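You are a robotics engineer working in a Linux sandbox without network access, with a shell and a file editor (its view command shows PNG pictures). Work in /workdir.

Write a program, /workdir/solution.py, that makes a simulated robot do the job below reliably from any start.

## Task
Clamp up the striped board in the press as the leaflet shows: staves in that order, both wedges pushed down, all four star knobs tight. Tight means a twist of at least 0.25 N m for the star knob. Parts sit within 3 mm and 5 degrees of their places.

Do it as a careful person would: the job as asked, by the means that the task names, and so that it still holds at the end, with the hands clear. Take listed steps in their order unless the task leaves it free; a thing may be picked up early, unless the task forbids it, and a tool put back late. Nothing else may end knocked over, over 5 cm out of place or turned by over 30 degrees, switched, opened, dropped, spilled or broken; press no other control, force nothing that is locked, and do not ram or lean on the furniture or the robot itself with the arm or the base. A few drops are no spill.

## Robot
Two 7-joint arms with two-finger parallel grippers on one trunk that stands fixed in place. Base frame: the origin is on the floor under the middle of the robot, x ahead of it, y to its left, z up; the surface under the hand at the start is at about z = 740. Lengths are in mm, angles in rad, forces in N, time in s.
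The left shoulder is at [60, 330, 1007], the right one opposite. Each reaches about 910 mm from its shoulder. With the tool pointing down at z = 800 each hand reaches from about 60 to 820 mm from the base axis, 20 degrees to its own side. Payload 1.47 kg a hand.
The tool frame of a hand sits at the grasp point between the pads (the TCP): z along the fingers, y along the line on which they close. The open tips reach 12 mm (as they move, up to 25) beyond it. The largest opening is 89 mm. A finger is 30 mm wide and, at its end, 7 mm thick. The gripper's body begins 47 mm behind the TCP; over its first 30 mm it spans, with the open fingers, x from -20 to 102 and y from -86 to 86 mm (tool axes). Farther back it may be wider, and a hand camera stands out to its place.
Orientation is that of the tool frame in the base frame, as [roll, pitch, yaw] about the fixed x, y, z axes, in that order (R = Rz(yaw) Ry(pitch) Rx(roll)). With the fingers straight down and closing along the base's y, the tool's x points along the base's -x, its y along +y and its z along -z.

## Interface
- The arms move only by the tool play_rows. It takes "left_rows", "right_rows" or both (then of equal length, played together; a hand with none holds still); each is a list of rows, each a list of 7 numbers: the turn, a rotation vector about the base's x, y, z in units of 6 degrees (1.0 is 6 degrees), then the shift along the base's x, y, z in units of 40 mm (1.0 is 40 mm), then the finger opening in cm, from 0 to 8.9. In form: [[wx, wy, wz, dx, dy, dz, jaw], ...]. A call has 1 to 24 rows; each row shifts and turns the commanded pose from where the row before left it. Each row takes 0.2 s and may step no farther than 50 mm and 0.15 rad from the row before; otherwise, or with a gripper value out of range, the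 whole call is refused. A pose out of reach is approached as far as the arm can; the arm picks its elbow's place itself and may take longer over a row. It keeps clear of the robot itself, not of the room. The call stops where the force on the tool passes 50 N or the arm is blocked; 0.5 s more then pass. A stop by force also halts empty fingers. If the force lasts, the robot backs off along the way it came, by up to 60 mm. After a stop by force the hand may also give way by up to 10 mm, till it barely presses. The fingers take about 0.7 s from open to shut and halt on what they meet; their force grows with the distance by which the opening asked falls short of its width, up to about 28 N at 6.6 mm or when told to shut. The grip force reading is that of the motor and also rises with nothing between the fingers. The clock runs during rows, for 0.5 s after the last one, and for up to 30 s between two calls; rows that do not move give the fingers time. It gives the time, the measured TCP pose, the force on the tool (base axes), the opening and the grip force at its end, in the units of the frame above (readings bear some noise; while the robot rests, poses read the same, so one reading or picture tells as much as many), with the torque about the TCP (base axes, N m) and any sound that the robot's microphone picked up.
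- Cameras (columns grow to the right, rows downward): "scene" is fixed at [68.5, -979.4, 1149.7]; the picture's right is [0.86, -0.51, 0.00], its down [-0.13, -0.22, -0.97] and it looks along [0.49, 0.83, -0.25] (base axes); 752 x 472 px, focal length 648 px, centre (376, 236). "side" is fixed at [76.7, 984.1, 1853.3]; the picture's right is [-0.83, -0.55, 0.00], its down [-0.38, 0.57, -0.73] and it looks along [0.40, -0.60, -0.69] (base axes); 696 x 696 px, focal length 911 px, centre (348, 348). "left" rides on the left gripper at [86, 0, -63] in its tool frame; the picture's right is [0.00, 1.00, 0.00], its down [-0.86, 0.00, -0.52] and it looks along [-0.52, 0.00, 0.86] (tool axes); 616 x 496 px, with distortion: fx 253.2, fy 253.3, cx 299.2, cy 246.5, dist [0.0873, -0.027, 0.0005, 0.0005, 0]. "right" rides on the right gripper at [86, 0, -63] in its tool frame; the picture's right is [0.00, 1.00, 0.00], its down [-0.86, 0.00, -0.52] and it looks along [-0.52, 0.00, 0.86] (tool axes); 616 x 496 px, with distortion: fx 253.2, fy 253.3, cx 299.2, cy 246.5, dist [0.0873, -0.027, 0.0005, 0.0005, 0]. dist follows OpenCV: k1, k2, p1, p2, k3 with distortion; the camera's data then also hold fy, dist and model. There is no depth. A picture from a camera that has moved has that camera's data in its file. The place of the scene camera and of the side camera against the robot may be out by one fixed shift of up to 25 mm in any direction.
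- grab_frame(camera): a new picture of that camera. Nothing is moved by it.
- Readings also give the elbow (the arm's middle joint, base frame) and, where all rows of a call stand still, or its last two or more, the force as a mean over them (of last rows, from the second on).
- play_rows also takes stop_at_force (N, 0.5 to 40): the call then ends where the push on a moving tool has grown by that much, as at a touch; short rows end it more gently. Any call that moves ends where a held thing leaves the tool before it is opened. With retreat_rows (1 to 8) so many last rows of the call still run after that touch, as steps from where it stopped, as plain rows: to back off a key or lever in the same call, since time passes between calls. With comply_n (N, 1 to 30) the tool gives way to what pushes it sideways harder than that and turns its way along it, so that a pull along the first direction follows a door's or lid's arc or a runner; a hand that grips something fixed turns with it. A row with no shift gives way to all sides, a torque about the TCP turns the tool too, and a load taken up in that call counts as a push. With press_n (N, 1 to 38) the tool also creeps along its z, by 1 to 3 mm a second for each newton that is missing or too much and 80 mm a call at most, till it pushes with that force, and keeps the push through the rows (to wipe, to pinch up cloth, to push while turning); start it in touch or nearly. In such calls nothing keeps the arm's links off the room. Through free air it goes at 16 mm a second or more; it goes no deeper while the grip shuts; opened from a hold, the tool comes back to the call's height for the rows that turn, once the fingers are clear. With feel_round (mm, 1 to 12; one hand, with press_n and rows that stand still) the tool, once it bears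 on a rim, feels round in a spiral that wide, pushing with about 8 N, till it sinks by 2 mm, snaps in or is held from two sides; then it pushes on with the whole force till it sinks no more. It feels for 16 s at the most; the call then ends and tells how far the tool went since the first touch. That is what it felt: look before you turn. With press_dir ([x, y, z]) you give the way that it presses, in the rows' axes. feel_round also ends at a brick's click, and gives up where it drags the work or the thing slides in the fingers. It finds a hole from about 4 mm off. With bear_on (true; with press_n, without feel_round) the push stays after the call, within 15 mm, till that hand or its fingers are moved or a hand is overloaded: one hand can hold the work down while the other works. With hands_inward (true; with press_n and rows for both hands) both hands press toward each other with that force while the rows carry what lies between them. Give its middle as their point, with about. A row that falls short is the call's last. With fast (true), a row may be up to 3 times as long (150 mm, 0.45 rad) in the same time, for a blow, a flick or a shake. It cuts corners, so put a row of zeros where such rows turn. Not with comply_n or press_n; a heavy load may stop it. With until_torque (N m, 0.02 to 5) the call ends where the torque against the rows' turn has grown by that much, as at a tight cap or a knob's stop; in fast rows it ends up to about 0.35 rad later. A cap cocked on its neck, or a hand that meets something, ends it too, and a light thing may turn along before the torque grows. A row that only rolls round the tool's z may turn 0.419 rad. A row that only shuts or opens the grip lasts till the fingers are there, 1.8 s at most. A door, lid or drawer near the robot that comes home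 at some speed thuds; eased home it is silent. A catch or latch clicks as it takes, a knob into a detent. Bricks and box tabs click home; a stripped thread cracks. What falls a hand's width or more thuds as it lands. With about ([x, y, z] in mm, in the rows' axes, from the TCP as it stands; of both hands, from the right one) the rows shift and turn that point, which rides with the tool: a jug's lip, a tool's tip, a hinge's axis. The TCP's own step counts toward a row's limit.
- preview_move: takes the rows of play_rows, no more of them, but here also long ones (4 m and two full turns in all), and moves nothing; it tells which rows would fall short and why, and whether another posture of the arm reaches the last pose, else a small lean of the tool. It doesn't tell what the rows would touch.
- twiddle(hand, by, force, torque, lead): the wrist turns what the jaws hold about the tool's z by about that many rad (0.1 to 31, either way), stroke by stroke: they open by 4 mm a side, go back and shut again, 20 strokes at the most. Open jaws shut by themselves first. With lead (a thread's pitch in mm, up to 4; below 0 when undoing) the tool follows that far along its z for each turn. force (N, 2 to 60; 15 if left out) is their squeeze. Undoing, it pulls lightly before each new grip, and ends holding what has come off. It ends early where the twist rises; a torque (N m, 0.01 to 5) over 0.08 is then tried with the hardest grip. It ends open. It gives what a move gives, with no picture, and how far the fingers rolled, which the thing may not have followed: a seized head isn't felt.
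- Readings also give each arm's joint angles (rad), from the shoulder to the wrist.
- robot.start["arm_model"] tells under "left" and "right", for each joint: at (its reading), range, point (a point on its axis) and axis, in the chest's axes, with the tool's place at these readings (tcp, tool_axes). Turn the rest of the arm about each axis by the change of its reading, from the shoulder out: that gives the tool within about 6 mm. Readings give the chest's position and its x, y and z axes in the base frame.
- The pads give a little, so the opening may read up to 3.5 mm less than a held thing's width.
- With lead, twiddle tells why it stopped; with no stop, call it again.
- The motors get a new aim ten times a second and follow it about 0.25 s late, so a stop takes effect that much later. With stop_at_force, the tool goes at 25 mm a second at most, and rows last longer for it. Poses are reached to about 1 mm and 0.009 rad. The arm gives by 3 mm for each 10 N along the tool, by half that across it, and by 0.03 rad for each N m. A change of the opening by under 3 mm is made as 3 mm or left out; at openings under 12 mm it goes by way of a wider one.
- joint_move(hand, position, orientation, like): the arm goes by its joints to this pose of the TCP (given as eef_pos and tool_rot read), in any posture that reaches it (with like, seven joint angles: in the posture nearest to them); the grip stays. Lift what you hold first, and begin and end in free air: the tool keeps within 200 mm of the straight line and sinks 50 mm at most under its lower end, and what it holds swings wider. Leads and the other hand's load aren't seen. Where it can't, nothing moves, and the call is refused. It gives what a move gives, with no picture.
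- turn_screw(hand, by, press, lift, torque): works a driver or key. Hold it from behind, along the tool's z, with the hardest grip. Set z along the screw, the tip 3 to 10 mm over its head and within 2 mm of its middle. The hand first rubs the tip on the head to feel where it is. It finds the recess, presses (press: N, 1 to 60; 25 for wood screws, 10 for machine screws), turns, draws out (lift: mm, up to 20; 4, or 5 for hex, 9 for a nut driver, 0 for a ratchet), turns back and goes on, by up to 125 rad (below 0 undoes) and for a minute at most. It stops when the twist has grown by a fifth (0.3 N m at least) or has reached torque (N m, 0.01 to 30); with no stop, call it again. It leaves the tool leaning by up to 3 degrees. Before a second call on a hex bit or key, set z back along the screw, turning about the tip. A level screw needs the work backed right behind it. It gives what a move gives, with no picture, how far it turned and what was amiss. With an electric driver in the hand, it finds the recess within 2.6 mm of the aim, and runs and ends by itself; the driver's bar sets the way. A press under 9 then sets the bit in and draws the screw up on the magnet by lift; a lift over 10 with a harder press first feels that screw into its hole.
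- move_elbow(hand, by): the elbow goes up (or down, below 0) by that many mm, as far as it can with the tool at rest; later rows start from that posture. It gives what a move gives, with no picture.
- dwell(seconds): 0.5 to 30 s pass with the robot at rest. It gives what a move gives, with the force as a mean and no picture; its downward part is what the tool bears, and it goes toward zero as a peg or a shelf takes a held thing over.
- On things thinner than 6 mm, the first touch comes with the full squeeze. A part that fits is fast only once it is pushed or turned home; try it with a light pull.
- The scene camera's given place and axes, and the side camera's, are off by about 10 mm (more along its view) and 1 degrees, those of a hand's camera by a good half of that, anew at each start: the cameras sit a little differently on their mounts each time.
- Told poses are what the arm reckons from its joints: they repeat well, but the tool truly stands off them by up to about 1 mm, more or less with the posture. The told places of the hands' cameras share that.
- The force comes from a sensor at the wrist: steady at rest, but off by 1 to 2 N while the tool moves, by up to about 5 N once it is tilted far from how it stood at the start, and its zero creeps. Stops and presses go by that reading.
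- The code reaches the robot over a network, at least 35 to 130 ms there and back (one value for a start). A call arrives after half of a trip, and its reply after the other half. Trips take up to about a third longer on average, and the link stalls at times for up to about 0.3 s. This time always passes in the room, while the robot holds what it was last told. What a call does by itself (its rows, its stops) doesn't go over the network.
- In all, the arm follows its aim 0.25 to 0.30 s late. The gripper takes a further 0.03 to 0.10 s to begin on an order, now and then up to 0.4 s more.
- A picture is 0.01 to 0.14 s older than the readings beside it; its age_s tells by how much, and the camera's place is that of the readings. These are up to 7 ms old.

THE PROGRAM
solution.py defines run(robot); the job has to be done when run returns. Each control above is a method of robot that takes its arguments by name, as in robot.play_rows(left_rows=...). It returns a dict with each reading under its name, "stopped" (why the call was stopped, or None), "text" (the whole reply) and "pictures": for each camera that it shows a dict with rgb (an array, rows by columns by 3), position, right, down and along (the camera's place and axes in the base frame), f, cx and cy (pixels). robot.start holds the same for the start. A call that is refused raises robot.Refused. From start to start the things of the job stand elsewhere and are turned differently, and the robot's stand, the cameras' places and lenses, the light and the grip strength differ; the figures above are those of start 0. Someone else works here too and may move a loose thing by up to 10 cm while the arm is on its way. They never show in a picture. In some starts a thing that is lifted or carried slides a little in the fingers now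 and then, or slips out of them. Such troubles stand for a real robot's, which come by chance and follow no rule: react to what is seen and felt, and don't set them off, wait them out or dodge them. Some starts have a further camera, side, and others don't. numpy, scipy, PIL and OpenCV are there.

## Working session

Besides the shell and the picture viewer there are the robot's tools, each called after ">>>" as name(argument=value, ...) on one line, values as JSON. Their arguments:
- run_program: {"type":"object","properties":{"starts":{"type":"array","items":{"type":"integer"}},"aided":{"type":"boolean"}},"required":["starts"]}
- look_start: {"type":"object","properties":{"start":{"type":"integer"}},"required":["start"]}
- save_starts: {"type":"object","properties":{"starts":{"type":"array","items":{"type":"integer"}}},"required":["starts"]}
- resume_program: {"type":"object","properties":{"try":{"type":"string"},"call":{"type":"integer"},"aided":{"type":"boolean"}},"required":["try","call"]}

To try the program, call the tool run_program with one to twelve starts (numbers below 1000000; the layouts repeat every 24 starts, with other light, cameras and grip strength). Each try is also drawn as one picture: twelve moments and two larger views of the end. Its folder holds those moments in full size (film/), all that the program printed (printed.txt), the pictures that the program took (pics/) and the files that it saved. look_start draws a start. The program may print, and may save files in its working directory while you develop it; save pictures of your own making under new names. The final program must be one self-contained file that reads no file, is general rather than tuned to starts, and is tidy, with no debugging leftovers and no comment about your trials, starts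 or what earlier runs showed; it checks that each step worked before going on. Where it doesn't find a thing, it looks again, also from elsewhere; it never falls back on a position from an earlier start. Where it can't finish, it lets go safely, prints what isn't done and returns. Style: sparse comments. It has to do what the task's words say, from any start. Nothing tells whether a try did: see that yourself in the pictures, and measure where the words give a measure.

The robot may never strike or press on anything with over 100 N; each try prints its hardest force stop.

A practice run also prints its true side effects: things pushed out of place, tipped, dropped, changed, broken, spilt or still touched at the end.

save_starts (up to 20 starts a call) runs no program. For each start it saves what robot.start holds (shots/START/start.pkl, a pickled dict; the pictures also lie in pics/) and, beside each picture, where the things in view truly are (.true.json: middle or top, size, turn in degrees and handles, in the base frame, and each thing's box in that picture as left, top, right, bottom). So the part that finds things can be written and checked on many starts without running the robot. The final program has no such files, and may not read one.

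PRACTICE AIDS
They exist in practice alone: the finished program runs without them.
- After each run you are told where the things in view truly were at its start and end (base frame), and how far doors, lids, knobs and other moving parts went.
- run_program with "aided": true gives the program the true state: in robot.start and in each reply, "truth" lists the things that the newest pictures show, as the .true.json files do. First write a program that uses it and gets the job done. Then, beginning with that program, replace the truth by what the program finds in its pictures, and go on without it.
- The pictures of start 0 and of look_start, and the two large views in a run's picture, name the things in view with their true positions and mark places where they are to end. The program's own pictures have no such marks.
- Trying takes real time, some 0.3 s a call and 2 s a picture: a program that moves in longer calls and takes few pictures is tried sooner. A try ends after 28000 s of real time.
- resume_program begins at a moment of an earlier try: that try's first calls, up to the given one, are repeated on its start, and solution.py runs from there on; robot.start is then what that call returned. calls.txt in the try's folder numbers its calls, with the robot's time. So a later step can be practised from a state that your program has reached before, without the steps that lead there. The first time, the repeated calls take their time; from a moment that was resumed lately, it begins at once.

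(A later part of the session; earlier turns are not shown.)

View /workdir/tmp/side.png

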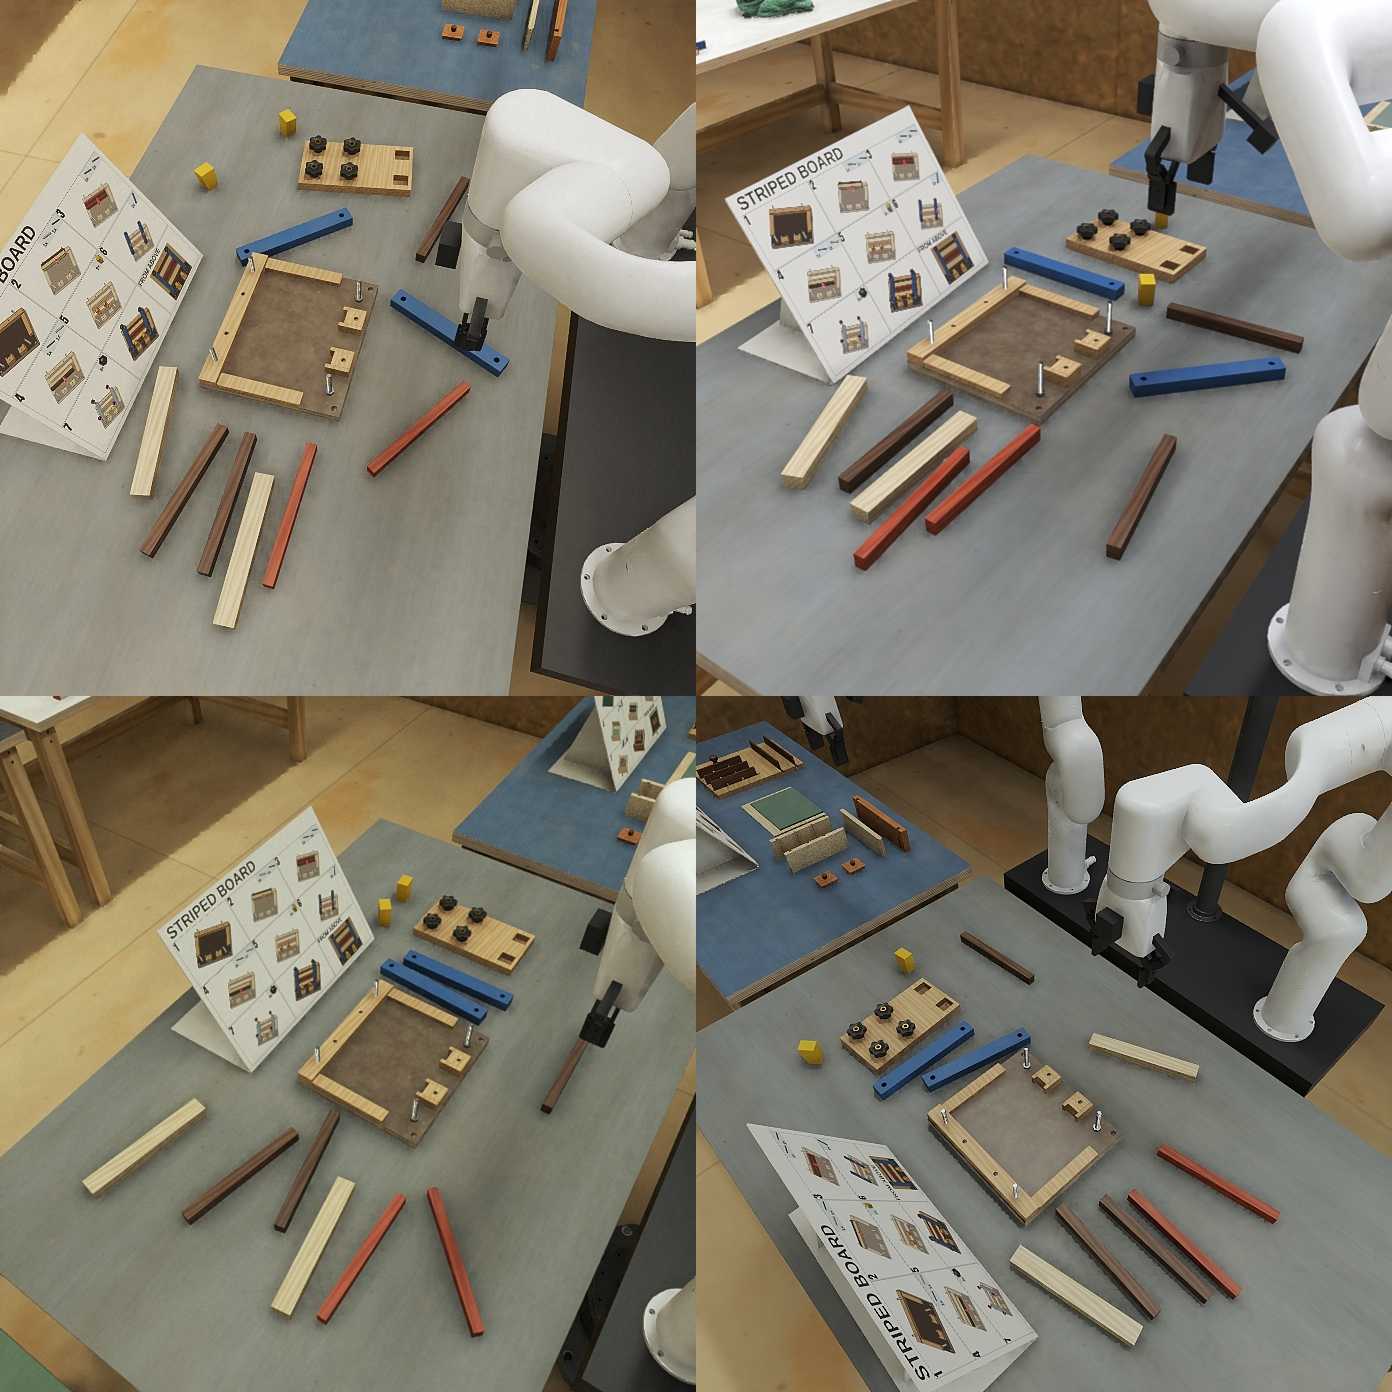

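View /workdir/tmp/left.png

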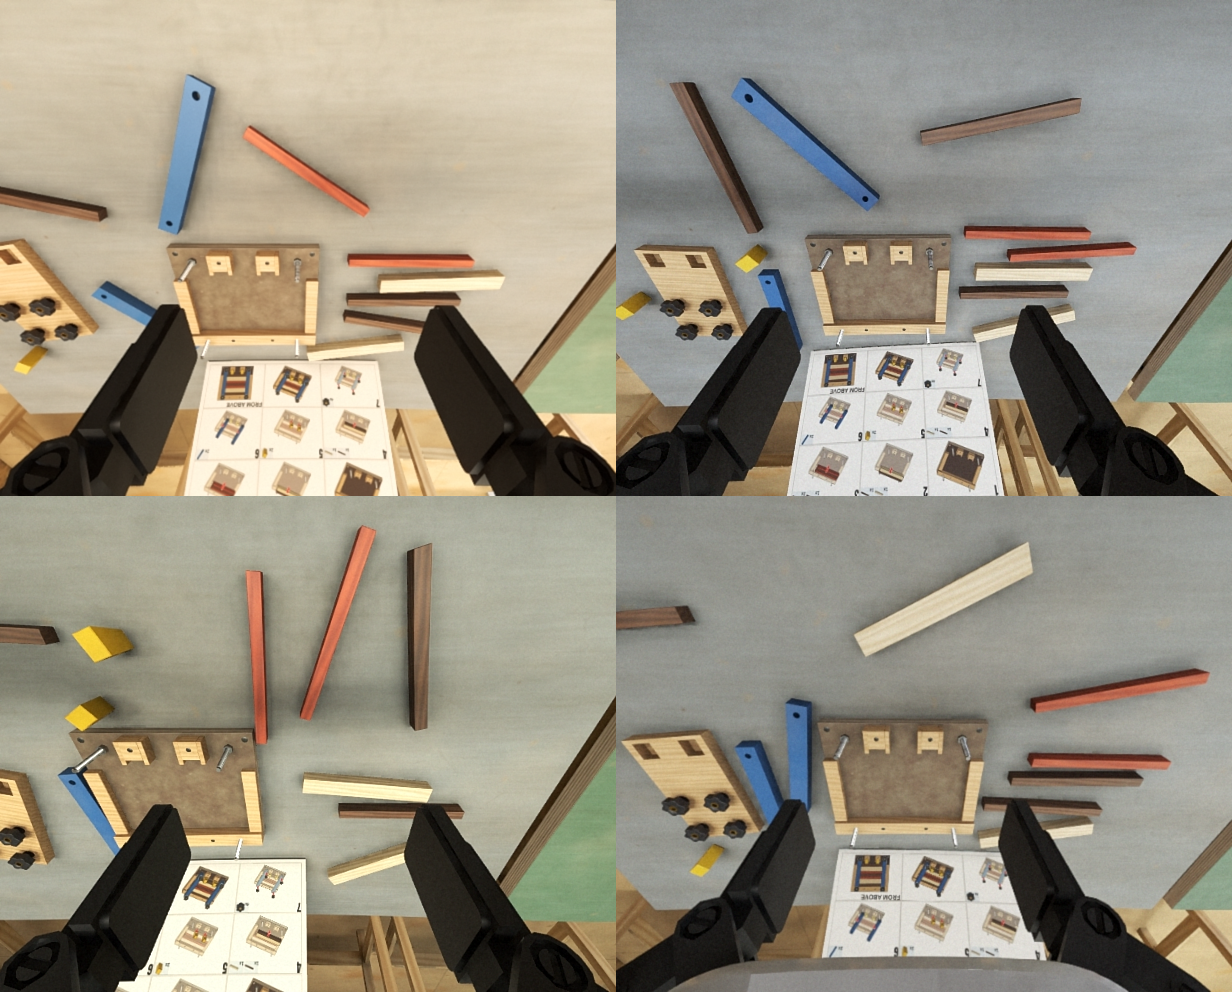

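```bash
cd /workdir; python3 -c "
import cv2,numpy as np
a=cv2.imread('shots/2/pics/000_side.png')[90:400,20:310]
a=cv2.resize(a,None,fx=4,fy=4,interpolation=cv2.INTER_CUBIC)
cv2.imwrite('tmp/z.png',a)
ims=[]
for s in range(24):
    i=cv2.imread(f'shots/{s}/pics/000_left.png')
    ims.append(cv2.resize(i,(616,496))[250:,100:450][::-1,::-1])
cv2.imwrite('tmp/left.png',np.vstack([np.hstack(ims[r*4:r*4+4]) for r in range(6)]))
"
```

```text
(no output)
```

View /workdir/tmp/z.png

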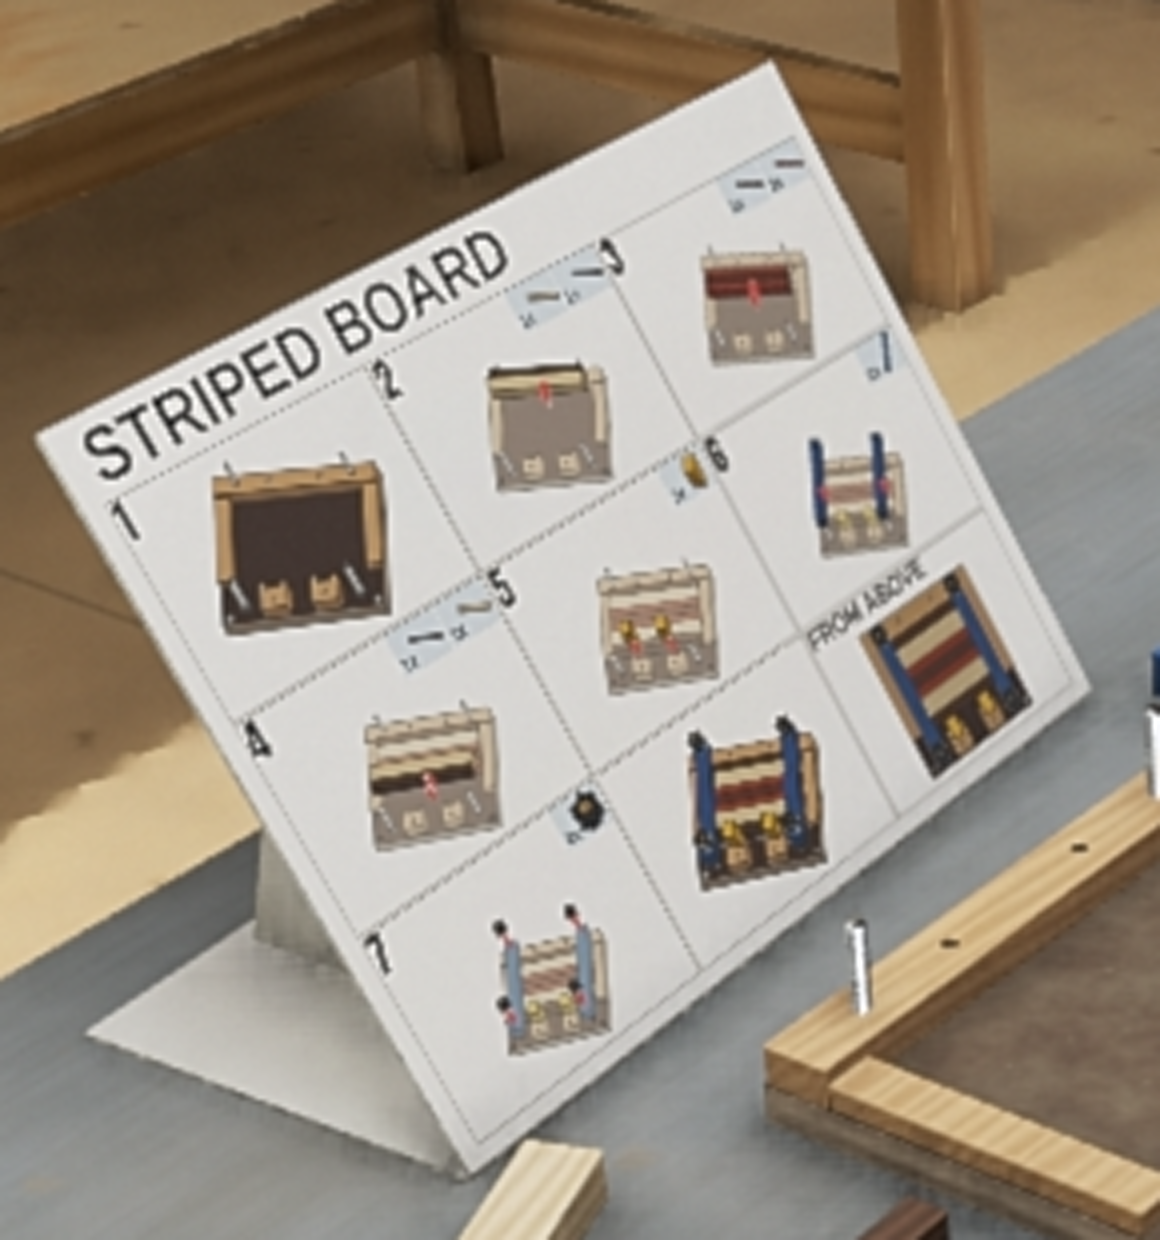

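View /workdir/tmp/left.png

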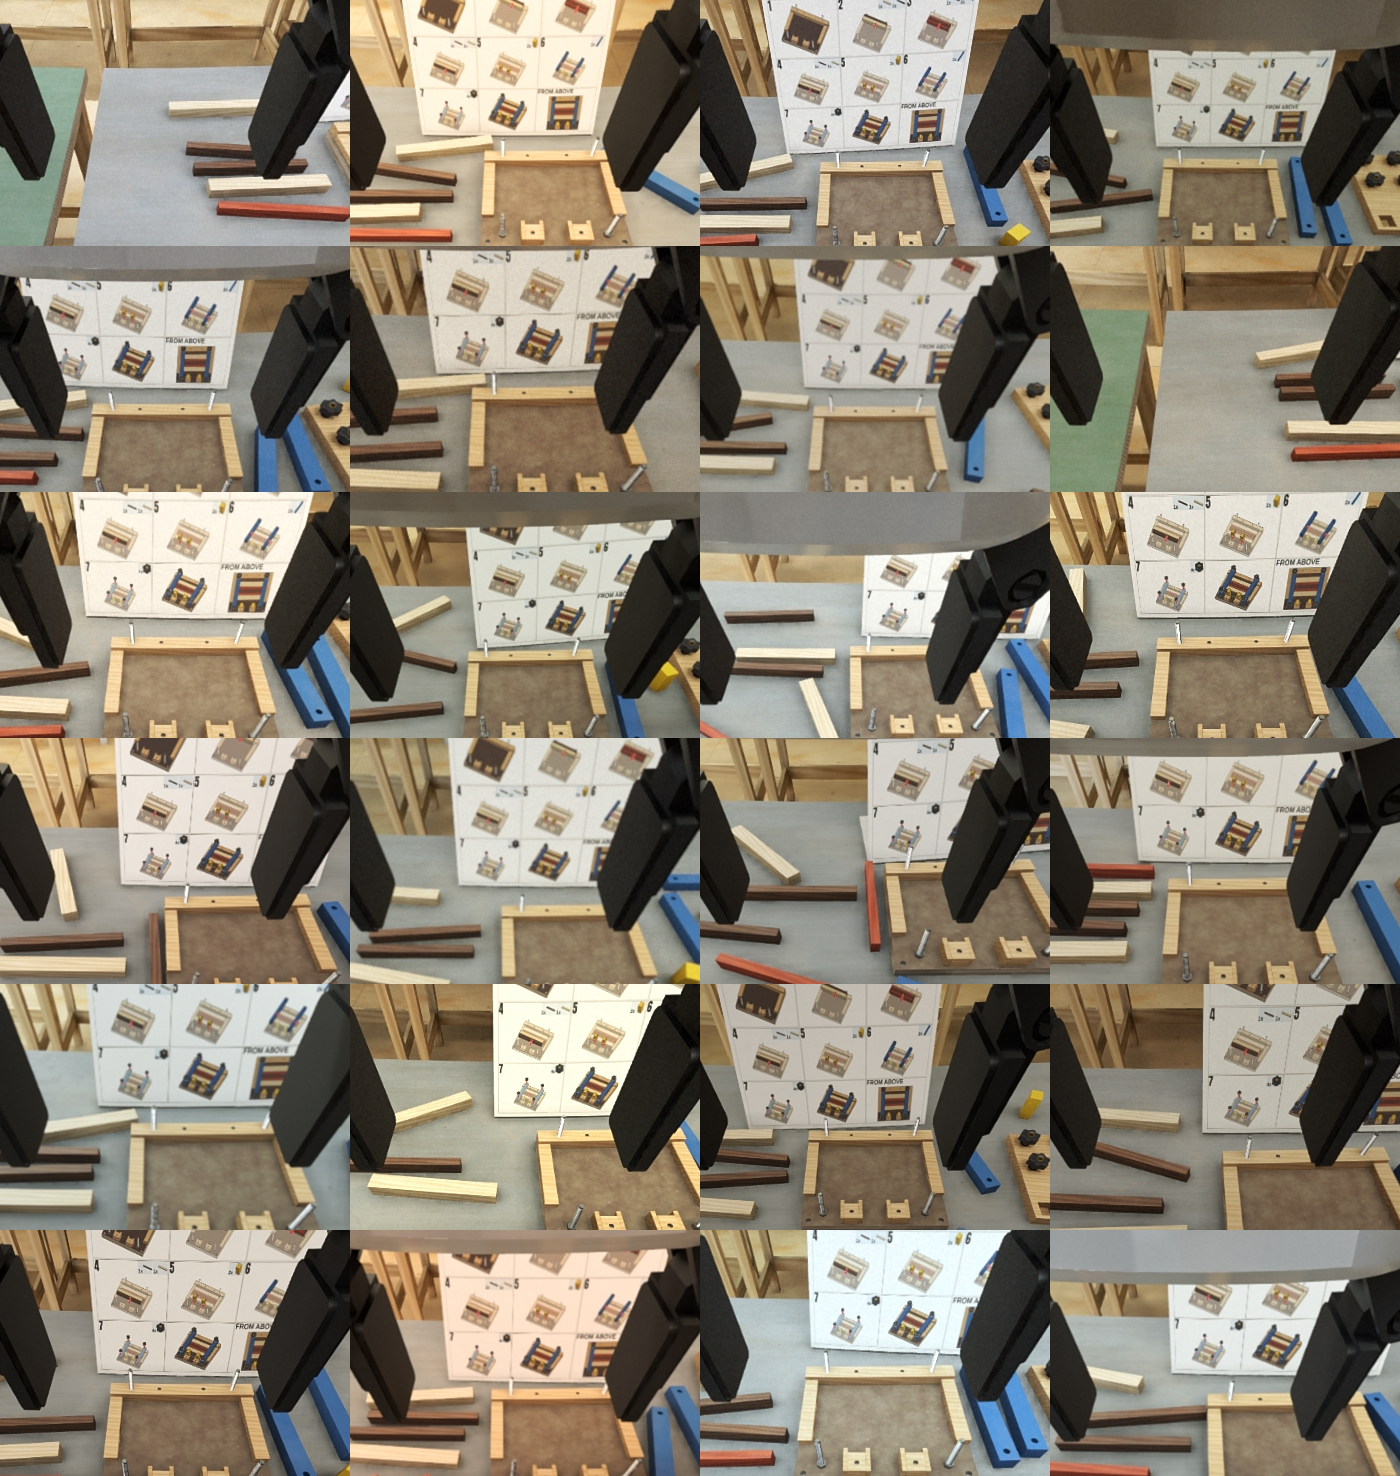

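```bash
cd /workdir; cat > tools_b.py <<'E'
import pickle, numpy as np
from scipy.spatial.transform import Rotation as Ro
np.set_printoptions(precision=3,suppress=True,linewidth=200)
for s in range(24):
    st=pickle.load(open(f'shots/{s}/start.pkl','rb'))
    for h in ('left','right'):
        p=st['pictures'][h]; R=Ro.from_euler('xyz',st[h+'_tool_rot']).as_matrix(); t=np.array(st[h+'_eef_pos'])
        print(s,h[0],(R.T@(p['position']-t)).round(1),R.T@p['along'],R.T@p['right'],p['f'],p['cx'],p['cy'],p['dist'][:2],p['rgb'].shape[:2], st[h+'_tool_rot'][2],st[h+'_joint angles'][6])
    print('    ',st['pictures']['scene']['position'],st['pictures']['side']['position'],st['arm_model']['left']['point'][0],st['arm_model']['right']['point'][0])
E
python3 tools_b.py
```

```text
0 l [ 86.9   0.5 -63.3] [-0.519  0.001  0.855] [0.002 1.    0.001] 253.2 299.2 246.5 [ 0.087 -0.027] (496, 616) 3.14 2.379
0 r [ 85.5   0.2 -62.6] [-0.517 -0.     0.856] [0.002 1.    0.002] 253.2 299.2 246.5 [ 0.087 -0.027] (496, 616) -3.141 2.396
     [  68.5 -979.4 1149.7] [  76.7  984.1 1853.3] [60.0, 330.0, 0.0] [60.0, -330.0, 0.0]
1 l [ 85.3  -0.3 -63.7] [-0.517  0.     0.856] [0.002 1.    0.001] 253.2 299.2 246.5 [ 0.087 -0.027] (496, 616) 3.14 -2.519
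1 r [ 87.1  -0.2 -62.8] [-0.518  0.001  0.855] [ 0.002  1.    -0.   ] 253.2 299.2 246.5 [ 0.087 -0.027] (496, 616) 3.141 2.414
     [ 125.1 -978.3 1111.7] [ 403.9  598.6 1749.6] [60.0, 330.0, 0.0] [60.0, -330.0, 0.0]
2 l [ 86.8  -0.1 -63.6] [-0.518 -0.     0.855] [-0.  1. -0.] 253.2 299.2 246.5 [ 0.087 -0.027] (496, 616) 3.142 -2.456
2 r [ 85.5   0.2 -63. ] [-0.519 -0.     0.855] [-0.001  1.     0.   ] 253.2 299.2 246.5 [ 0.087 -0.027] (496, 616) 3.14 -2.419
     [ 332.2 -916.3 1108.8] [ -63.5 1046.7 1590.1] [60.0, 330.0, 0.0] [60.0, -330.0, 0.0]
3 l [ 85.6  -0.1 -63.6] [-0.517  0.001  0.856] [0.001 1.    0.   ] 253.2 299.2 246.5 [ 0.087 -0.027] (496, 616) 3.141 -2.365
3 r [ 86.5  -0.6 -62.8] [-0.517 -0.     0.856] [-0.  1.  0.] 253.2 299.2 246.5 [ 0.087 -0.027] (496, 616) 3.141 2.48
     [-119.3 1287.2 1368.9] [ 307.1  814.4 1716.1] [60.0, 330.0, 0.0] [60.0, -330.0, 0.0]
4 l [ 86.6   0.  -63.2] [-0.518  0.     0.855] [0. 1. 0.] 253.2 299.2 246.5 [ 0.087 -0.027] (496, 616) 3.141 -2.681
4 r [ 85.6   0.3 -62.9] [-0.519 -0.     0.855] [-0.001  1.     0.   ] 253.2 299.2 246.5 [ 0.087 -0.027] (496, 616) -3.142 2.416
     [ 338.2  955.  1298.7] [ 964.   548.9 1700.6] [60.0, 330.0, 0.0] [60.0, -330.0, 0.0]
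5 l [ 86.5   0.6 -63.6] [-0.518 -0.001  0.855] [-0.  1.  0.] 253.2 299.2 246.5 [ 0.087 -0.027] (496, 616) 3.141 -2.833
5 r [ 85.7  -0.2 -63. ] [-0.517 -0.001  0.856] [-0.     1.     0.001] 253.2 299.2 246.5 [ 0.087 -0.027] (496, 616) 3.142 2.484
     [ 369.8 1025.9 1093.1] [ 147.3 1130.9 1679.3] [60.0, 330.0, 0.0] [60.0, -330.0, 0.0]
6 l [ 85.7  -0.2 -63.2] [-0.517  0.     0.856] [-0.001  1.    -0.001] 253.2 299.2 246.5 [ 0.087 -0.027] (496, 616) -3.136 -2.482
6 r [ 86.8  -0.3 -62.8] [-0.517  0.     0.856] [ 0.  1. -0.] 253.2 299.2 246.5 [ 0.087 -0.027] (496, 616) 3.142 2.372
     [ 110.   794.4 1332.7] [  18.  1253.9 2020.8] [60.0, 330.0, 0.0] [60.0, -330.0, 0.0]
7 l [ 86.5  -0.5 -63.4] [-0.516 -0.001  0.857] [-0.001  1.     0.001] 253.2 299.2 246.5 [ 0.087 -0.027] (496, 616) -3.14 2.409
7 r [ 86.6   0.9 -62.8] [-0.517 -0.002  0.856] [-0.     1.     0.002] 253.2 299.2 246.5 [ 0.087 -0.027] (496, 616) 3.14 -2.445
     [ 327.  -833.1 1217.1] [-191.9 -952.  2124. ] [60.0, 330.0, 0.0] [60.0, -330.0, 0.0]
8 l [ 85.8   0.6 -63.3] [-0.519  0.     0.855] [0.001 1.    0.   ] 253.2 299.2 246.5 [ 0.087 -0.027] (496, 616) -3.14 -2.59
8 r [ 86.1  -0.5 -62.7] [-0.518 -0.     0.855] [0.001 1.    0.001] 253.2 299.2 246.5 [ 0.087 -0.027] (496, 616) -3.14 2.395
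     [ 128.4  902.3 1178.6] [1006.1  649.3 1587.7] [60.0, 330.0, 0.0] [60.0, -330.0, 0.0]
9 l [ 85.9  -0.3 -63.4] [-0.518 -0.001  0.855] [-0.001  1.    -0.   ] 253.2 299.2 246.5 [ 0.087 -0.027] (496, 616) -3.141 -2.484
9 r [ 87.    0.2 -62.8] [-0.518 -0.     0.855] [-0.001  1.     0.   ] 253.2 299.2 246.5 [ 0.087 -0.027] (496, 616) 3.138 -2.386
     [  80.8 -863.9 1195.9] [ 278.4  706.6 1484.3] [60.0, 330.0, 0.0] [60.0, -330.0, 0.0]
10 l [ 86.6   0.5 -63.1] [-0.517  0.     0.856] [-0.     1.    -0.001] 253.2 299.2 246.5 [ 0.087 -0.027] (496, 616) -3.141 -2.508
10 r [ 85.6  -0.6 -62.8] [-0.518  0.     0.856] [ 0.001  1.    -0.   ] 253.2 299.2 246.5 [ 0.087 -0.027] (496, 616) -3.141 2.403
     [  -65.6 -1253.7  1333. ] [  63.8 1431.7 1851.1] [60.0, 330.0, 0.0] [60.0, -330.0, 0.0]
11 l [ 86.2   0.1 -63.4] [-0.518  0.001  0.856] [-0.001  1.    -0.001] 253.2 299.2 246.5 [ 0.087 -0.027] (496, 616) 3.14 -2.595
11 r [ 86.8  -0.4 -62.8] [-0.517 -0.     0.856] [0.    1.    0.001] 253.2 299.2 246.5 [ 0.087 -0.027] (496, 616) -3.138 2.374
     [ 358.4 1012.5 1150.8] [1373.3  222.6 1618.2] [60.0, 330.0, 0.0] [60.0, -330.0, 0.0]
12 l [ 86.5   0.1 -63.5] [-0.518 -0.     0.856] [-0.001  1.    -0.   ] 253.2 299.2 246.5 [ 0.087 -0.027] (496, 616) -3.141 -2.595
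12 r [ 85.5   0.4 -63.1] [-0.517 -0.001  0.856] [0.    1.    0.001] 253.2 299.2 246.5 [ 0.087 -0.027] (496, 616) -3.14 -2.421
     [  65.4 1197.1 1148.6] [  84.6 1388.5 1823. ] [60.0, 330.0, 0.0] [60.0, -330.0, 0.0]
13 l [ 86.5   0.7 -63.6] [-0.516 -0.     0.857] [0. 1. 0.] 253.2 299.2 246.5 [ 0.087 -0.027] (496, 616) 3.138 -2.478
13 r [ 85.4  -0.4 -62.7] [-0.515  0.002  0.857] [ 0.001  1.    -0.001] 253.2 299.2 246.5 [ 0.087 -0.027] (496, 616) 3.14 2.41
     [ -40.6  895.1 1174.5] [ 276.1 -632.9 1829.6] [60.0, 330.0, 0.0] [60.0, -330.0, 0.0]
14 l [ 86.6   0.3 -63.7] [-0.515  0.     0.857] [-0.002  1.    -0.001] 253.2 299.2 246.5 [ 0.087 -0.027] (496, 616) -3.14 -2.597
14 r [ 85.6   0.4 -62.6] [-0.516 -0.     0.857] [-0.002  1.    -0.001] 253.2 299.2 246.5 [ 0.087 -0.027] (496, 616) 3.142 2.487
     [ 201.5 1017.9 1105.9] [1218.9  706.1 1451.5] [60.0, 330.0, 0.0] [60.0, -330.0, 0.0]
15 l [ 86.1   0.5 -63.5] [-0.517 -0.001  0.856] [-0.001  1.     0.   ] 253.2 299.2 246.5 [ 0.087 -0.027] (496, 616) 3.142 -2.48
15 r [ 86.1  -0.5 -63.1] [-0.517  0.001  0.856] [ 0.     1.    -0.001] 253.2 299.2 246.5 [ 0.087 -0.027] (496, 616) -3.14 2.375
     [ 292.7  898.8 1262.4] [ 282.7 -844.1 1618.2] [60.0, 330.0, 0.0] [60.0, -330.0, 0.0]
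16 l [ 86.4  -0.7 -63.5] [-0.518  0.001  0.855] [ 0.     1.    -0.001] 253.2 299.2 246.5 [ 0.087 -0.027] (496, 616) 3.14 -2.588
16 r [ 86.8   0.7 -62.8] [-0.518 -0.     0.856] [0. 1. 0.] 253.2 299.2 246.5 [ 0.087 -0.027] (496, 616) 3.14 2.363
     [  67.8  776.8 1192.4] [ 113.3 -851.6 1982. ] [60.0, 330.0, 0.0] [60.0, -330.0, 0.0]
17 l [ 86.3  -0.5 -63.5] [-0.517 -0.002  0.856] [-0.002  1.     0.001] 253.2 299.2 246.5 [ 0.087 -0.027] (496, 616) -3.141 -2.524
17 r [ 86.5   0.5 -62.7] [-0.517 -0.001  0.856] [-0.001  1.     0.001] 253.2 299.2 246.5 [ 0.087 -0.027] (496, 616) 3.141 -2.457
     [ 356.  1004.3 1308.6] [  95.3 -740.3 1551.3] [60.0, 330.0, 0.0] [60.0, -330.0, 0.0]
18 l [ 86.    0.8 -63.3] [-0.517 -0.002  0.856] [-0.002  1.     0.001] 253.2 299.2 246.5 [ 0.087 -0.027] (496, 616) -3.141 -2.519
18 r [ 86.1  -0.7 -62.8] [-0.516 -0.002  0.856] [-0.001  1.     0.001] 253.2 299.2 246.5 [ 0.087 -0.027] (496, 616) 3.14 2.41
     [  88.2 1198.5 1431.6] [ 277.7  633.4 1711.3] [60.0, 330.0, 0.0] [60.0, -330.0, 0.0]
19 l [ 86.5  -0.7 -63.3] [-0.517  0.     0.856] [-0.001  1.    -0.001] 253.2 299.2 246.5 [ 0.087 -0.027] (496, 616) 3.14 -2.791
19 r [ 86.7   0.5 -62.9] [-0.518 -0.001  0.855] [-0.002  1.     0.001] 253.2 299.2 246.5 [ 0.087 -0.027] (496, 616) 3.142 2.531
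     [  89.3  980.  1255.3] [ 815.5 -881.6 1549.4] [60.0, 330.0, 0.0] [60.0, -330.0, 0.0]
20 l [ 86.8  -0.2 -63.6] [-0.516 -0.003  0.857] [-0.004  1.     0.   ] 253.2 299.2 246.5 [ 0.087 -0.027] (496, 616) -3.141 -2.595
20 r [ 85.5   0.8 -62.7] [-0.516 -0.002  0.856] [-0.003  1.     0.   ] 253.2 299.2 246.5 [ 0.087 -0.027] (496, 616) 3.14 2.374
     [  14.4 -908.2 1127.6] [ 869.9 -829.  1519.6] [60.0, 330.0, 0.0] [60.0, -330.0, 0.0]
21 l [ 85.9  -0.2 -63.4] [-0.517 -0.     0.856] [-0.001  1.    -0.   ] 253.2 299.2 246.5 [ 0.087 -0.027] (496, 616) 3.141 -2.14
21 r [ 86.6  -0.5 -63.1] [-0.517 -0.002  0.856] [-0.002  1.     0.001] 253.2 299.2 246.5 [ 0.087 -0.027] (496, 616) -3.141 -2.615
     [  40.6 1336.5 1464.7] [ 807.3 -632.6 1578.6] [60.0, 330.0, 0.0] [60.0, -330.0, 0.0]
22 l [ 85.8   0.5 -63.3] [-0.517 -0.001  0.856] [-0.     1.     0.001] 253.2 299.2 246.5 [ 0.087 -0.027] (496, 616) -3.142 -2.377
22 r [ 86.3  -0.8 -62.7] [-0.519  0.     0.855] [-0.001  1.    -0.   ] 253.2 299.2 246.5 [ 0.087 -0.027] (496, 616) -3.14 2.419
     [  77.2  860.1 1151.4] [ 201.  -504.4 1811. ] [60.0, 330.0, 0.0] [60.0, -330.0, 0.0]
23 l [ 87.1   0.3 -63.4] [-0.515 -0.001  0.857] [-0.  1.  0.] 253.2 299.2 246.5 [ 0.087 -0.027] (496, 616) -3.142 -2.731
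23 r [ 85.8   0.6 -62.5] [-0.517  0.     0.856] [-0.001  1.    -0.001] 253.2 299.2 246.5 [ 0.087 -0.027] (496, 616) -3.141 -2.623
     [ 209.8 -888.6 1106.6] [ 886.1 -679.5 1515.1] [60.0, 330.0, 0.0] [60.0, -330.0, 0.0]
```

```bash
cd /workdir; cat > solution.py <<'E'
import numpy as np, pickle, cv2
from scipy.spatial.transform import Rotation as Ro

def down(yaw, pitch=0.0):
    return Ro.from_euler('z', yaw, degrees=True) * Ro.from_euler('y', pitch, degrees=True) * Ro.from_matrix(np.diag([-1., 1, -1]))

def run(robot):
    S = {'r': robot.start}
    def pose(h):
        r = S['r']
        return np.array(r[h + '_eef_pos']), Ro.from_euler('xyz', r[h + '_tool_rot'])
    def go(h, p, R, jaw=8.9):
        p0, R0 = pose(h)
        w = (R * R0.inv()).as_rotvec(); d = np.array(p) - p0
        n = int(max(np.ceil(np.linalg.norm(d) / 45), np.ceil(np.linalg.norm(w) / 0.14), 1))
        row = list(w / n / np.radians(6)) + list(d / n / 40) + [jaw]
        while n > 0:
            k = min(n, 24); n -= k
            S['r'] = robot.play_rows(**{h + '_rows': [row] * k})
        print(S['r']['text']); print(list(S['r'].keys()), list(S['r'].get('pictures', {})))
    pics = []
    def snap(h):
        r = robot.grab_frame(camera=h)
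        print(r['text'])
        pics.append((r['pictures'][h], {k: v for k, v in r.items() if k != 'pictures'}))
    go('left', [700, 50, 1000], down(0, -10)); snap('left')
    go('left', [740, -30, 900], down(0, -10)); snap('left')
    go('left', [740, 50, 900], down(0, -10)); snap('left')
    go('left', [740, 140, 900], down(0, -10)); snap('left')
    go('left', [780, 50, 1000], down(0, -10)); snap('left')
    go('left', [650, 80, 900], down(0, 0)); snap('left')
    go('left', [600, 80, 900], down(0, 0)); snap('left')
    go('left', [700, 80, 880], down(0, 15)); snap('left')
    go('left', [620, 80, 850], down(0, 15)); snap('left')
    go('left', [650, 80, 900], down(90, 0)); snap('left')
    go('left', [580, 80, 850], down(90, 0)); snap('left')
    go('left', [720, 80, 850], down(90, 0)); snap('left')
    pickle.dump(pics, open('pics.pkl', 'wb'))
    print(robot.preview_move(left_rows=[[0,0,0,10,0,0,8.9]])['text'])
E
```

```text
(no output)
```

>>> run_program(starts=[2], aided=true)

```text
start 2: the program ran to its end; ended at 23 s after 25 calls; force stops 0; side effects: none; picture: runs/003_start2/film.png
truly, at the start (base frame, mm): walnut stave middle [333.0, 236.0, 751.0], turned 100.0 degrees; ash stave middle [753.0, 361.0, 751.0], turned -69.0 degrees; padauk stave middle [557.0, 409.0, 751.0], turned 94.0 degrees; walnut stave middle [658.0, 323.0, 751.0], turned -89.0 degrees; padauk stave middle [516.0, 320.0, 751.0], turned -91.0 degrees; ash stave middle [604.0, 350.0, 751.0], turned -90.0 degrees; walnut stave middle [399.0, -179.0, 751.0], turned -175.0 degrees; yellow wedge middle [555.0, -179.0, 765.0], turned -146.0 degrees; blue clamping bar middle [374.0, -35.0, 751.0], turned 135.0 degrees; yellow wedge middle [665.0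, -443.0, 765.0], turned -152.0 degrees; blue clamping bar middle [716.0, -176.0, 751.0], turned -90.0 degrees; star knob middle [671.0, -293.0, 771.0], turned -93.0 degrees; star knob middle [668.0, -363.0, 771.0], turned -93.0 degrees; star knob middle [741.0, -296.0, 771.0], turned -93.0 degrees; star knob middle [738.0, -366.0, 771.0], turned -93.0 degrees
truly, at the end (base frame, mm): walnut stave middle [333.0, 236.0, 751.0], turned 100.0 degrees; ash stave middle [753.0, 361.0, 751.0], turned -69.0 degrees; padauk stave middle [557.0, 409.0, 751.0], turned 94.0 degrees; walnut stave middle [658.0, 323.0, 751.0], turned -89.0 degrees; padauk stave middle [516.0, 320.0, 751.0], turned -91.0 degrees; ash stave middle [604.0, 350.0, 751.0], turned -90.0 degrees; walnut stave middle [399.0, -179.0, 751.0], turned -175.0 degrees; yellow wedge middle [555.0, -179.0, 765.0], turned -146.0 degrees; blue clamping bar middle [374.0, -35.0, 751.0], turned 135.0 degrees; yellow wedge middle [665.0, -443.0, 765.0], turned -152.0 degrees; blue clamping bar middle [716.0, -176.0, 751.0], turned -90.0 degrees; star knob middle [671.0, -293.0, 771.0], turned -93.0 degrees; star knob middle [668.0, -363.0, 771.0], turned -93.0 degrees; star knob middle [741.0, -296.0, 771.0], turned -93.0 degrees; star knob middle [738.0, -366.0, 771.0], turned -93.0 degrees; press leaflet middle [935.0, 71.0, 873.0], turned -86.0 degrees
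.1, 0.1, 0.1]
left_wrist_torque: [0.0, 0.01, 0.0]
left_finger_gap: 88.9
left_finger_force: 0.1
left_joint angles: [0.757, 0.51, -0.361, 1.733, 0.209, 0.937, -1.257]
left_elbow: [208.1, 216.1, 1238.9]
right_eef_pos: [380.1, -264.6, 1107.3]
right_tool_rot: [-3.14, 0.0, 3.14]
right_contact_force: [0.1, 0.1, -0.3]
right_wrist_torque: [-0.02, 0.03, -0.01]
right_finger_gap: 88.9
right_finger_force: 0.1
right_joint angles: [1.325, -0.768, -0.7, 2.077, -0.469, 1.688, -2.419]
right_elbow: [49.9, -507.0, 1246.0]
left joints allow a turn about the tool's z of: [1.92, -4.712]
chest position: [0.2, 0.0, 1006.7]
chest axes: [[1.0, 0.0, 0.0], [0.0, 1.0, 0.0], [0.0, 0.0, 1.0]]
['stopped', 'text', 'time_s', 'left_eef_pos', 'left_tool_rot', 'left_contact_force', 'left_wrist_torque', 'left_finger_gap', 'left_finger_force', 'left_joint angles', 'left_elbow', 'right_eef_pos', 'right_tool_rot', 'right_contact_force', 'right_wrist_torque', 'right_finger_gap', 'right_finger_force', 'right_joint angles', 'right_elbow', "left joints allow a turn about the tool's z of", 'chest position', 'chest axes', 'truth', 'pictures'] []
taken
time_s: 22.9
left_eef_pos: [718.9, 80.5, 849.2]
left_tool_rot: [3.138, 0.0, -1.569]
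left_contact_force: [0.1, 0.2, 0.0]
left_wrist_torque: [-0.01, 0.02, 0.01]
left_finger_gap: 88.9
left_finger_force: 0.1
left_joint angles: [0.492, 1.054, -0.314, 0.798, 0.283, 1.326, -1.307]
left_elbow: [313.9, 211.9, 1108.1]
right_eef_pos: [380.2, -264.5, 1107.2]
right_tool_rot: [-3.14, 0.002, 3.14]
right_contact_force: [-0.1, -0.2, 0.1]
right_wrist_torque: [0.04, 0.0, -0.01]
right_finger_gap: 88.9
right_finger_force: 0.1
right_joint angles: [1.325, -0.768, -0.7, 2.077, -0.469, 1.688, -2.419]
right_elbow: [49.9, -507.0, 1246.0]
left joints allow a turn about the tool's z of: [1.92, -4.538]
chest position: [0.3, 0.1, 1006.7]
chest axes: [[1.0, 0.0, 0.0], [0.0, 1.0, 0.0], [0.0, 0.0, 1.0]]
['stopped', 'text', 'time_s', 'left_eef_pos', 'left_tool_rot', 'left_contact_force', 'left_wrist_torque', 'left_finger_gap', 'left_finger_force', 'left_joint angles', 'left_elbow', 'right_eef_pos', 'right_tool_rot', 'right_contact_force', 'right_wrist_torque', 'right_finger_gap', 'right_finger_force', 'right_joint angles', 'right_elbow', "left joints allow a turn about the tool's z of", 'chest position', 'chest axes', 'truth', 'pictures'] []
taken
left hand would fall short: row 1 (row 1: the arm is stretched; short by 387.0 mm and 0.0 rad; no clear posture reaches the last pose from here)
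```

```bash
cd /workdir; ls -R runs | head -70; cat runs/003_start2/calls.txt | head -30; head -30 runs/003_start2/printed.txt; cat runs/003_start2/pics/*true.json | head -c 600
```

```text
runs:
003_start2

runs/003_start2:
calls.txt
film
film.png
pics
pics.pkl
printed.txt
solution.py

runs/003_start2/film:
00_0s.png
01_0s.png
02_5s.png
03_5s.png
04_5s.png
05_11s.png
06_11s.png
07_19s.png
08_19s.png
09_19s.png
10_23s.png
11_23s.png

runs/003_start2/pics:
000_left.json
000_left.png
000_right.json
000_right.png
000_scene.json
000_scene.png
000_side.json
000_side.png
002_left.json
002_left.png
004_left.json
004_left.png
006_left.json
006_left.png
009_left.json
009_left.png
011_left.json
011_left.png
014_left.json
014_left.png
016_left.json
016_left.png
018_left.json
018_left.png
020_left.json
020_left.png
023_left.json
023_left.png
025_left.json
025_left.png
027_left.json
027_left.png
1 2.4 s play_rows
2 2.5 s grab_frame
3 3.7 s play_rows
4 3.8 s grab_frame
5 5.0 s play_rows
6 5.1 s grab_frame
7 6.9 s play_rows
8 7.0 s grab_frame
9 8.5 s play_rows
10 8.6 s grab_frame
11 10.9 s play_rows
12 11.0 s grab_frame
13 12.8 s play_rows
14 12.9 s grab_frame
15 14.3 s play_rows
16 14.4 s grab_frame
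17 15.4 s play_rows
18 15.5 s grab_frame
19 19.3 s play_rows
20 19.4 s grab_frame
21 21.2 s play_rows
22 21.3 s grab_frame
23 22.9 s play_rows
24 23.0 s grab_frame
25 23.1 s preview_move
time_s: 2.4
left_eef_pos: [699.5, 50.6, 998.4]
left_tool_rot: [3.14, 0.173, 3.14]
left_contact_force: [0.1, 0.0, -0.9]
left_wrist_torque: [0.01, -0.01, 0.01]
left_finger_gap: 88.9
left_finger_force: 0.1
left_joint angles: [0.599, 0.754, -0.316, 0.939, 0.154, 1.314, -2.787]
left_elbow: [264.8, 210.0, 1186.9]
right_eef_pos: [380.1, -264.9, 1107.3]
right_tool_rot: [-3.14, 0.0, 3.14]
right_contact_force: [0.0, -0.2, -0.1]
right_wrist_torque: [0.02, 0.0, 0.0]
right_finger_gap: 88.9
right_finger_force: 0.1
right_joint angles: [1.325, -0.768, -0.7, 2.077, -0.469, 1.688, -2.419]
right_elbow: [49.9, -508.0, 1246.1]
left joints allow a turn about the tool's z of: [0.349, -6.109]
chest position: [0.3, 0.0, 1006.7]
chest axes: [[1.0, 0.0, -0.0001], [0.0, 1.0, 0.0], [0.0001, 0.0, 1.0]]
['stopped', 'text', 'time_s', 'left_eef_pos', 'left_tool_rot', 'left_contact_force', 'left_wrist_torque', 'left_finger_gap', 'left_finger_force', 'left_joint angles', 'left_elbow', 'right_eef_pos', 'right_tool_rot', 'right_contact_force', 'right_wrist_torque', 'right_finger_gap', 'right_finger_force', 'right_joint angles', 'right_elbow', "left joints allow a turn about the tool's z of", 'chest position', 'chest axes', 'truth', 'pictures'] []
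taken
time_s: 3.7
left_eef_pos: [724.2, -1.6, 937.1]
left_tool_rot: [3.141, 0.176, 3.14]
left_contact_force: [1.0, 0.1, -0.2]
left_wrist_torque: [-0.02, 0.14, 0.01]
left_finger_gap: 88.9
left_finger_force: 0.0
left_joint angles: [0.538, 1.147, -0.239, 0.4, 0.141, 1.445, -2.693]cat: 'runs/003_start2/pics/*true.json': No such file or directory
```

```bash
cd /workdir; grep -A1 -E "^time_s" runs/003_start2/printed.txt | grep eef; cat > mont.py <<'E'
import sys,cv2,numpy as np
def mont(files,out,cols=2,scale=1.0,rot=False):
    ims=[cv2.imread(f) if isinstance(f,str) else f for f in files]
    if rot: ims=[np.ascontiguousarray(i[::-1,::-1]) for i in ims]
    ims=[cv2.resize(i,None,fx=scale,fy=scale,interpolation=cv2.INTER_CUBIC if scale>1 else cv2.INTER_AREA) for i in ims]
    H=max(i.shape[0] for i in ims); W=max(i.shape[1] for i in ims)
    rows=(len(ims)+cols-1)//cols
    g=np.zeros((rows*H,cols*W,3),np.uint8)
    for k,i in enumerate(ims):
        g[k//cols*H:k//cols*H+i.shape[0],k%cols*W:k%cols*W+i.shape[1]]=i
        if isinstance(files[k],str): cv2.putText(g,files[k].split('/')[-1],(k%cols*W+3,k//cols*H+14),0,0.45,(255,0,255),1)
    cv2.imwrite(out,g)
if __name__=='__main__':
    mont(sys.argv[4:],sys.argv[1],int(sys.argv[2]),float(sys.argv[3]))
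E
python3 -c "
from mont import *
d='runs/003_start2/pics/'
mont([d+'%03d_left.png'%k for k in (4,6,9,11,14,18)],'tmp/m.png',2,1.2,True)
mont([d+'%03d_left.png'%k for k in (20,23,25,27)],'tmp/m2.png',2,1.2,True)
"
```

```text
left_eef_pos: [699.5, 50.6, 998.4]
left_eef_pos: [724.2, -1.6, 937.1]
left_eef_pos: [739.4, 50.2, 898.9]
left_eef_pos: [741.5, 139.9, 900.7]
left_eef_pos: [760.1, 91.8, 953.1]
left_eef_pos: [649.6, 82.4, 899.8]
left_eef_pos: [600.8, 78.4, 900.2]
left_eef_pos: [673.3, 79.8, 884.7]
left_eef_pos: [620.2, 80.6, 851.0]
left_eef_pos: [649.6, 80.0, 899.7]
left_eef_pos: [581.1, 79.9, 849.7]
left_eef_pos: [718.9, 80.5, 849.2]
```

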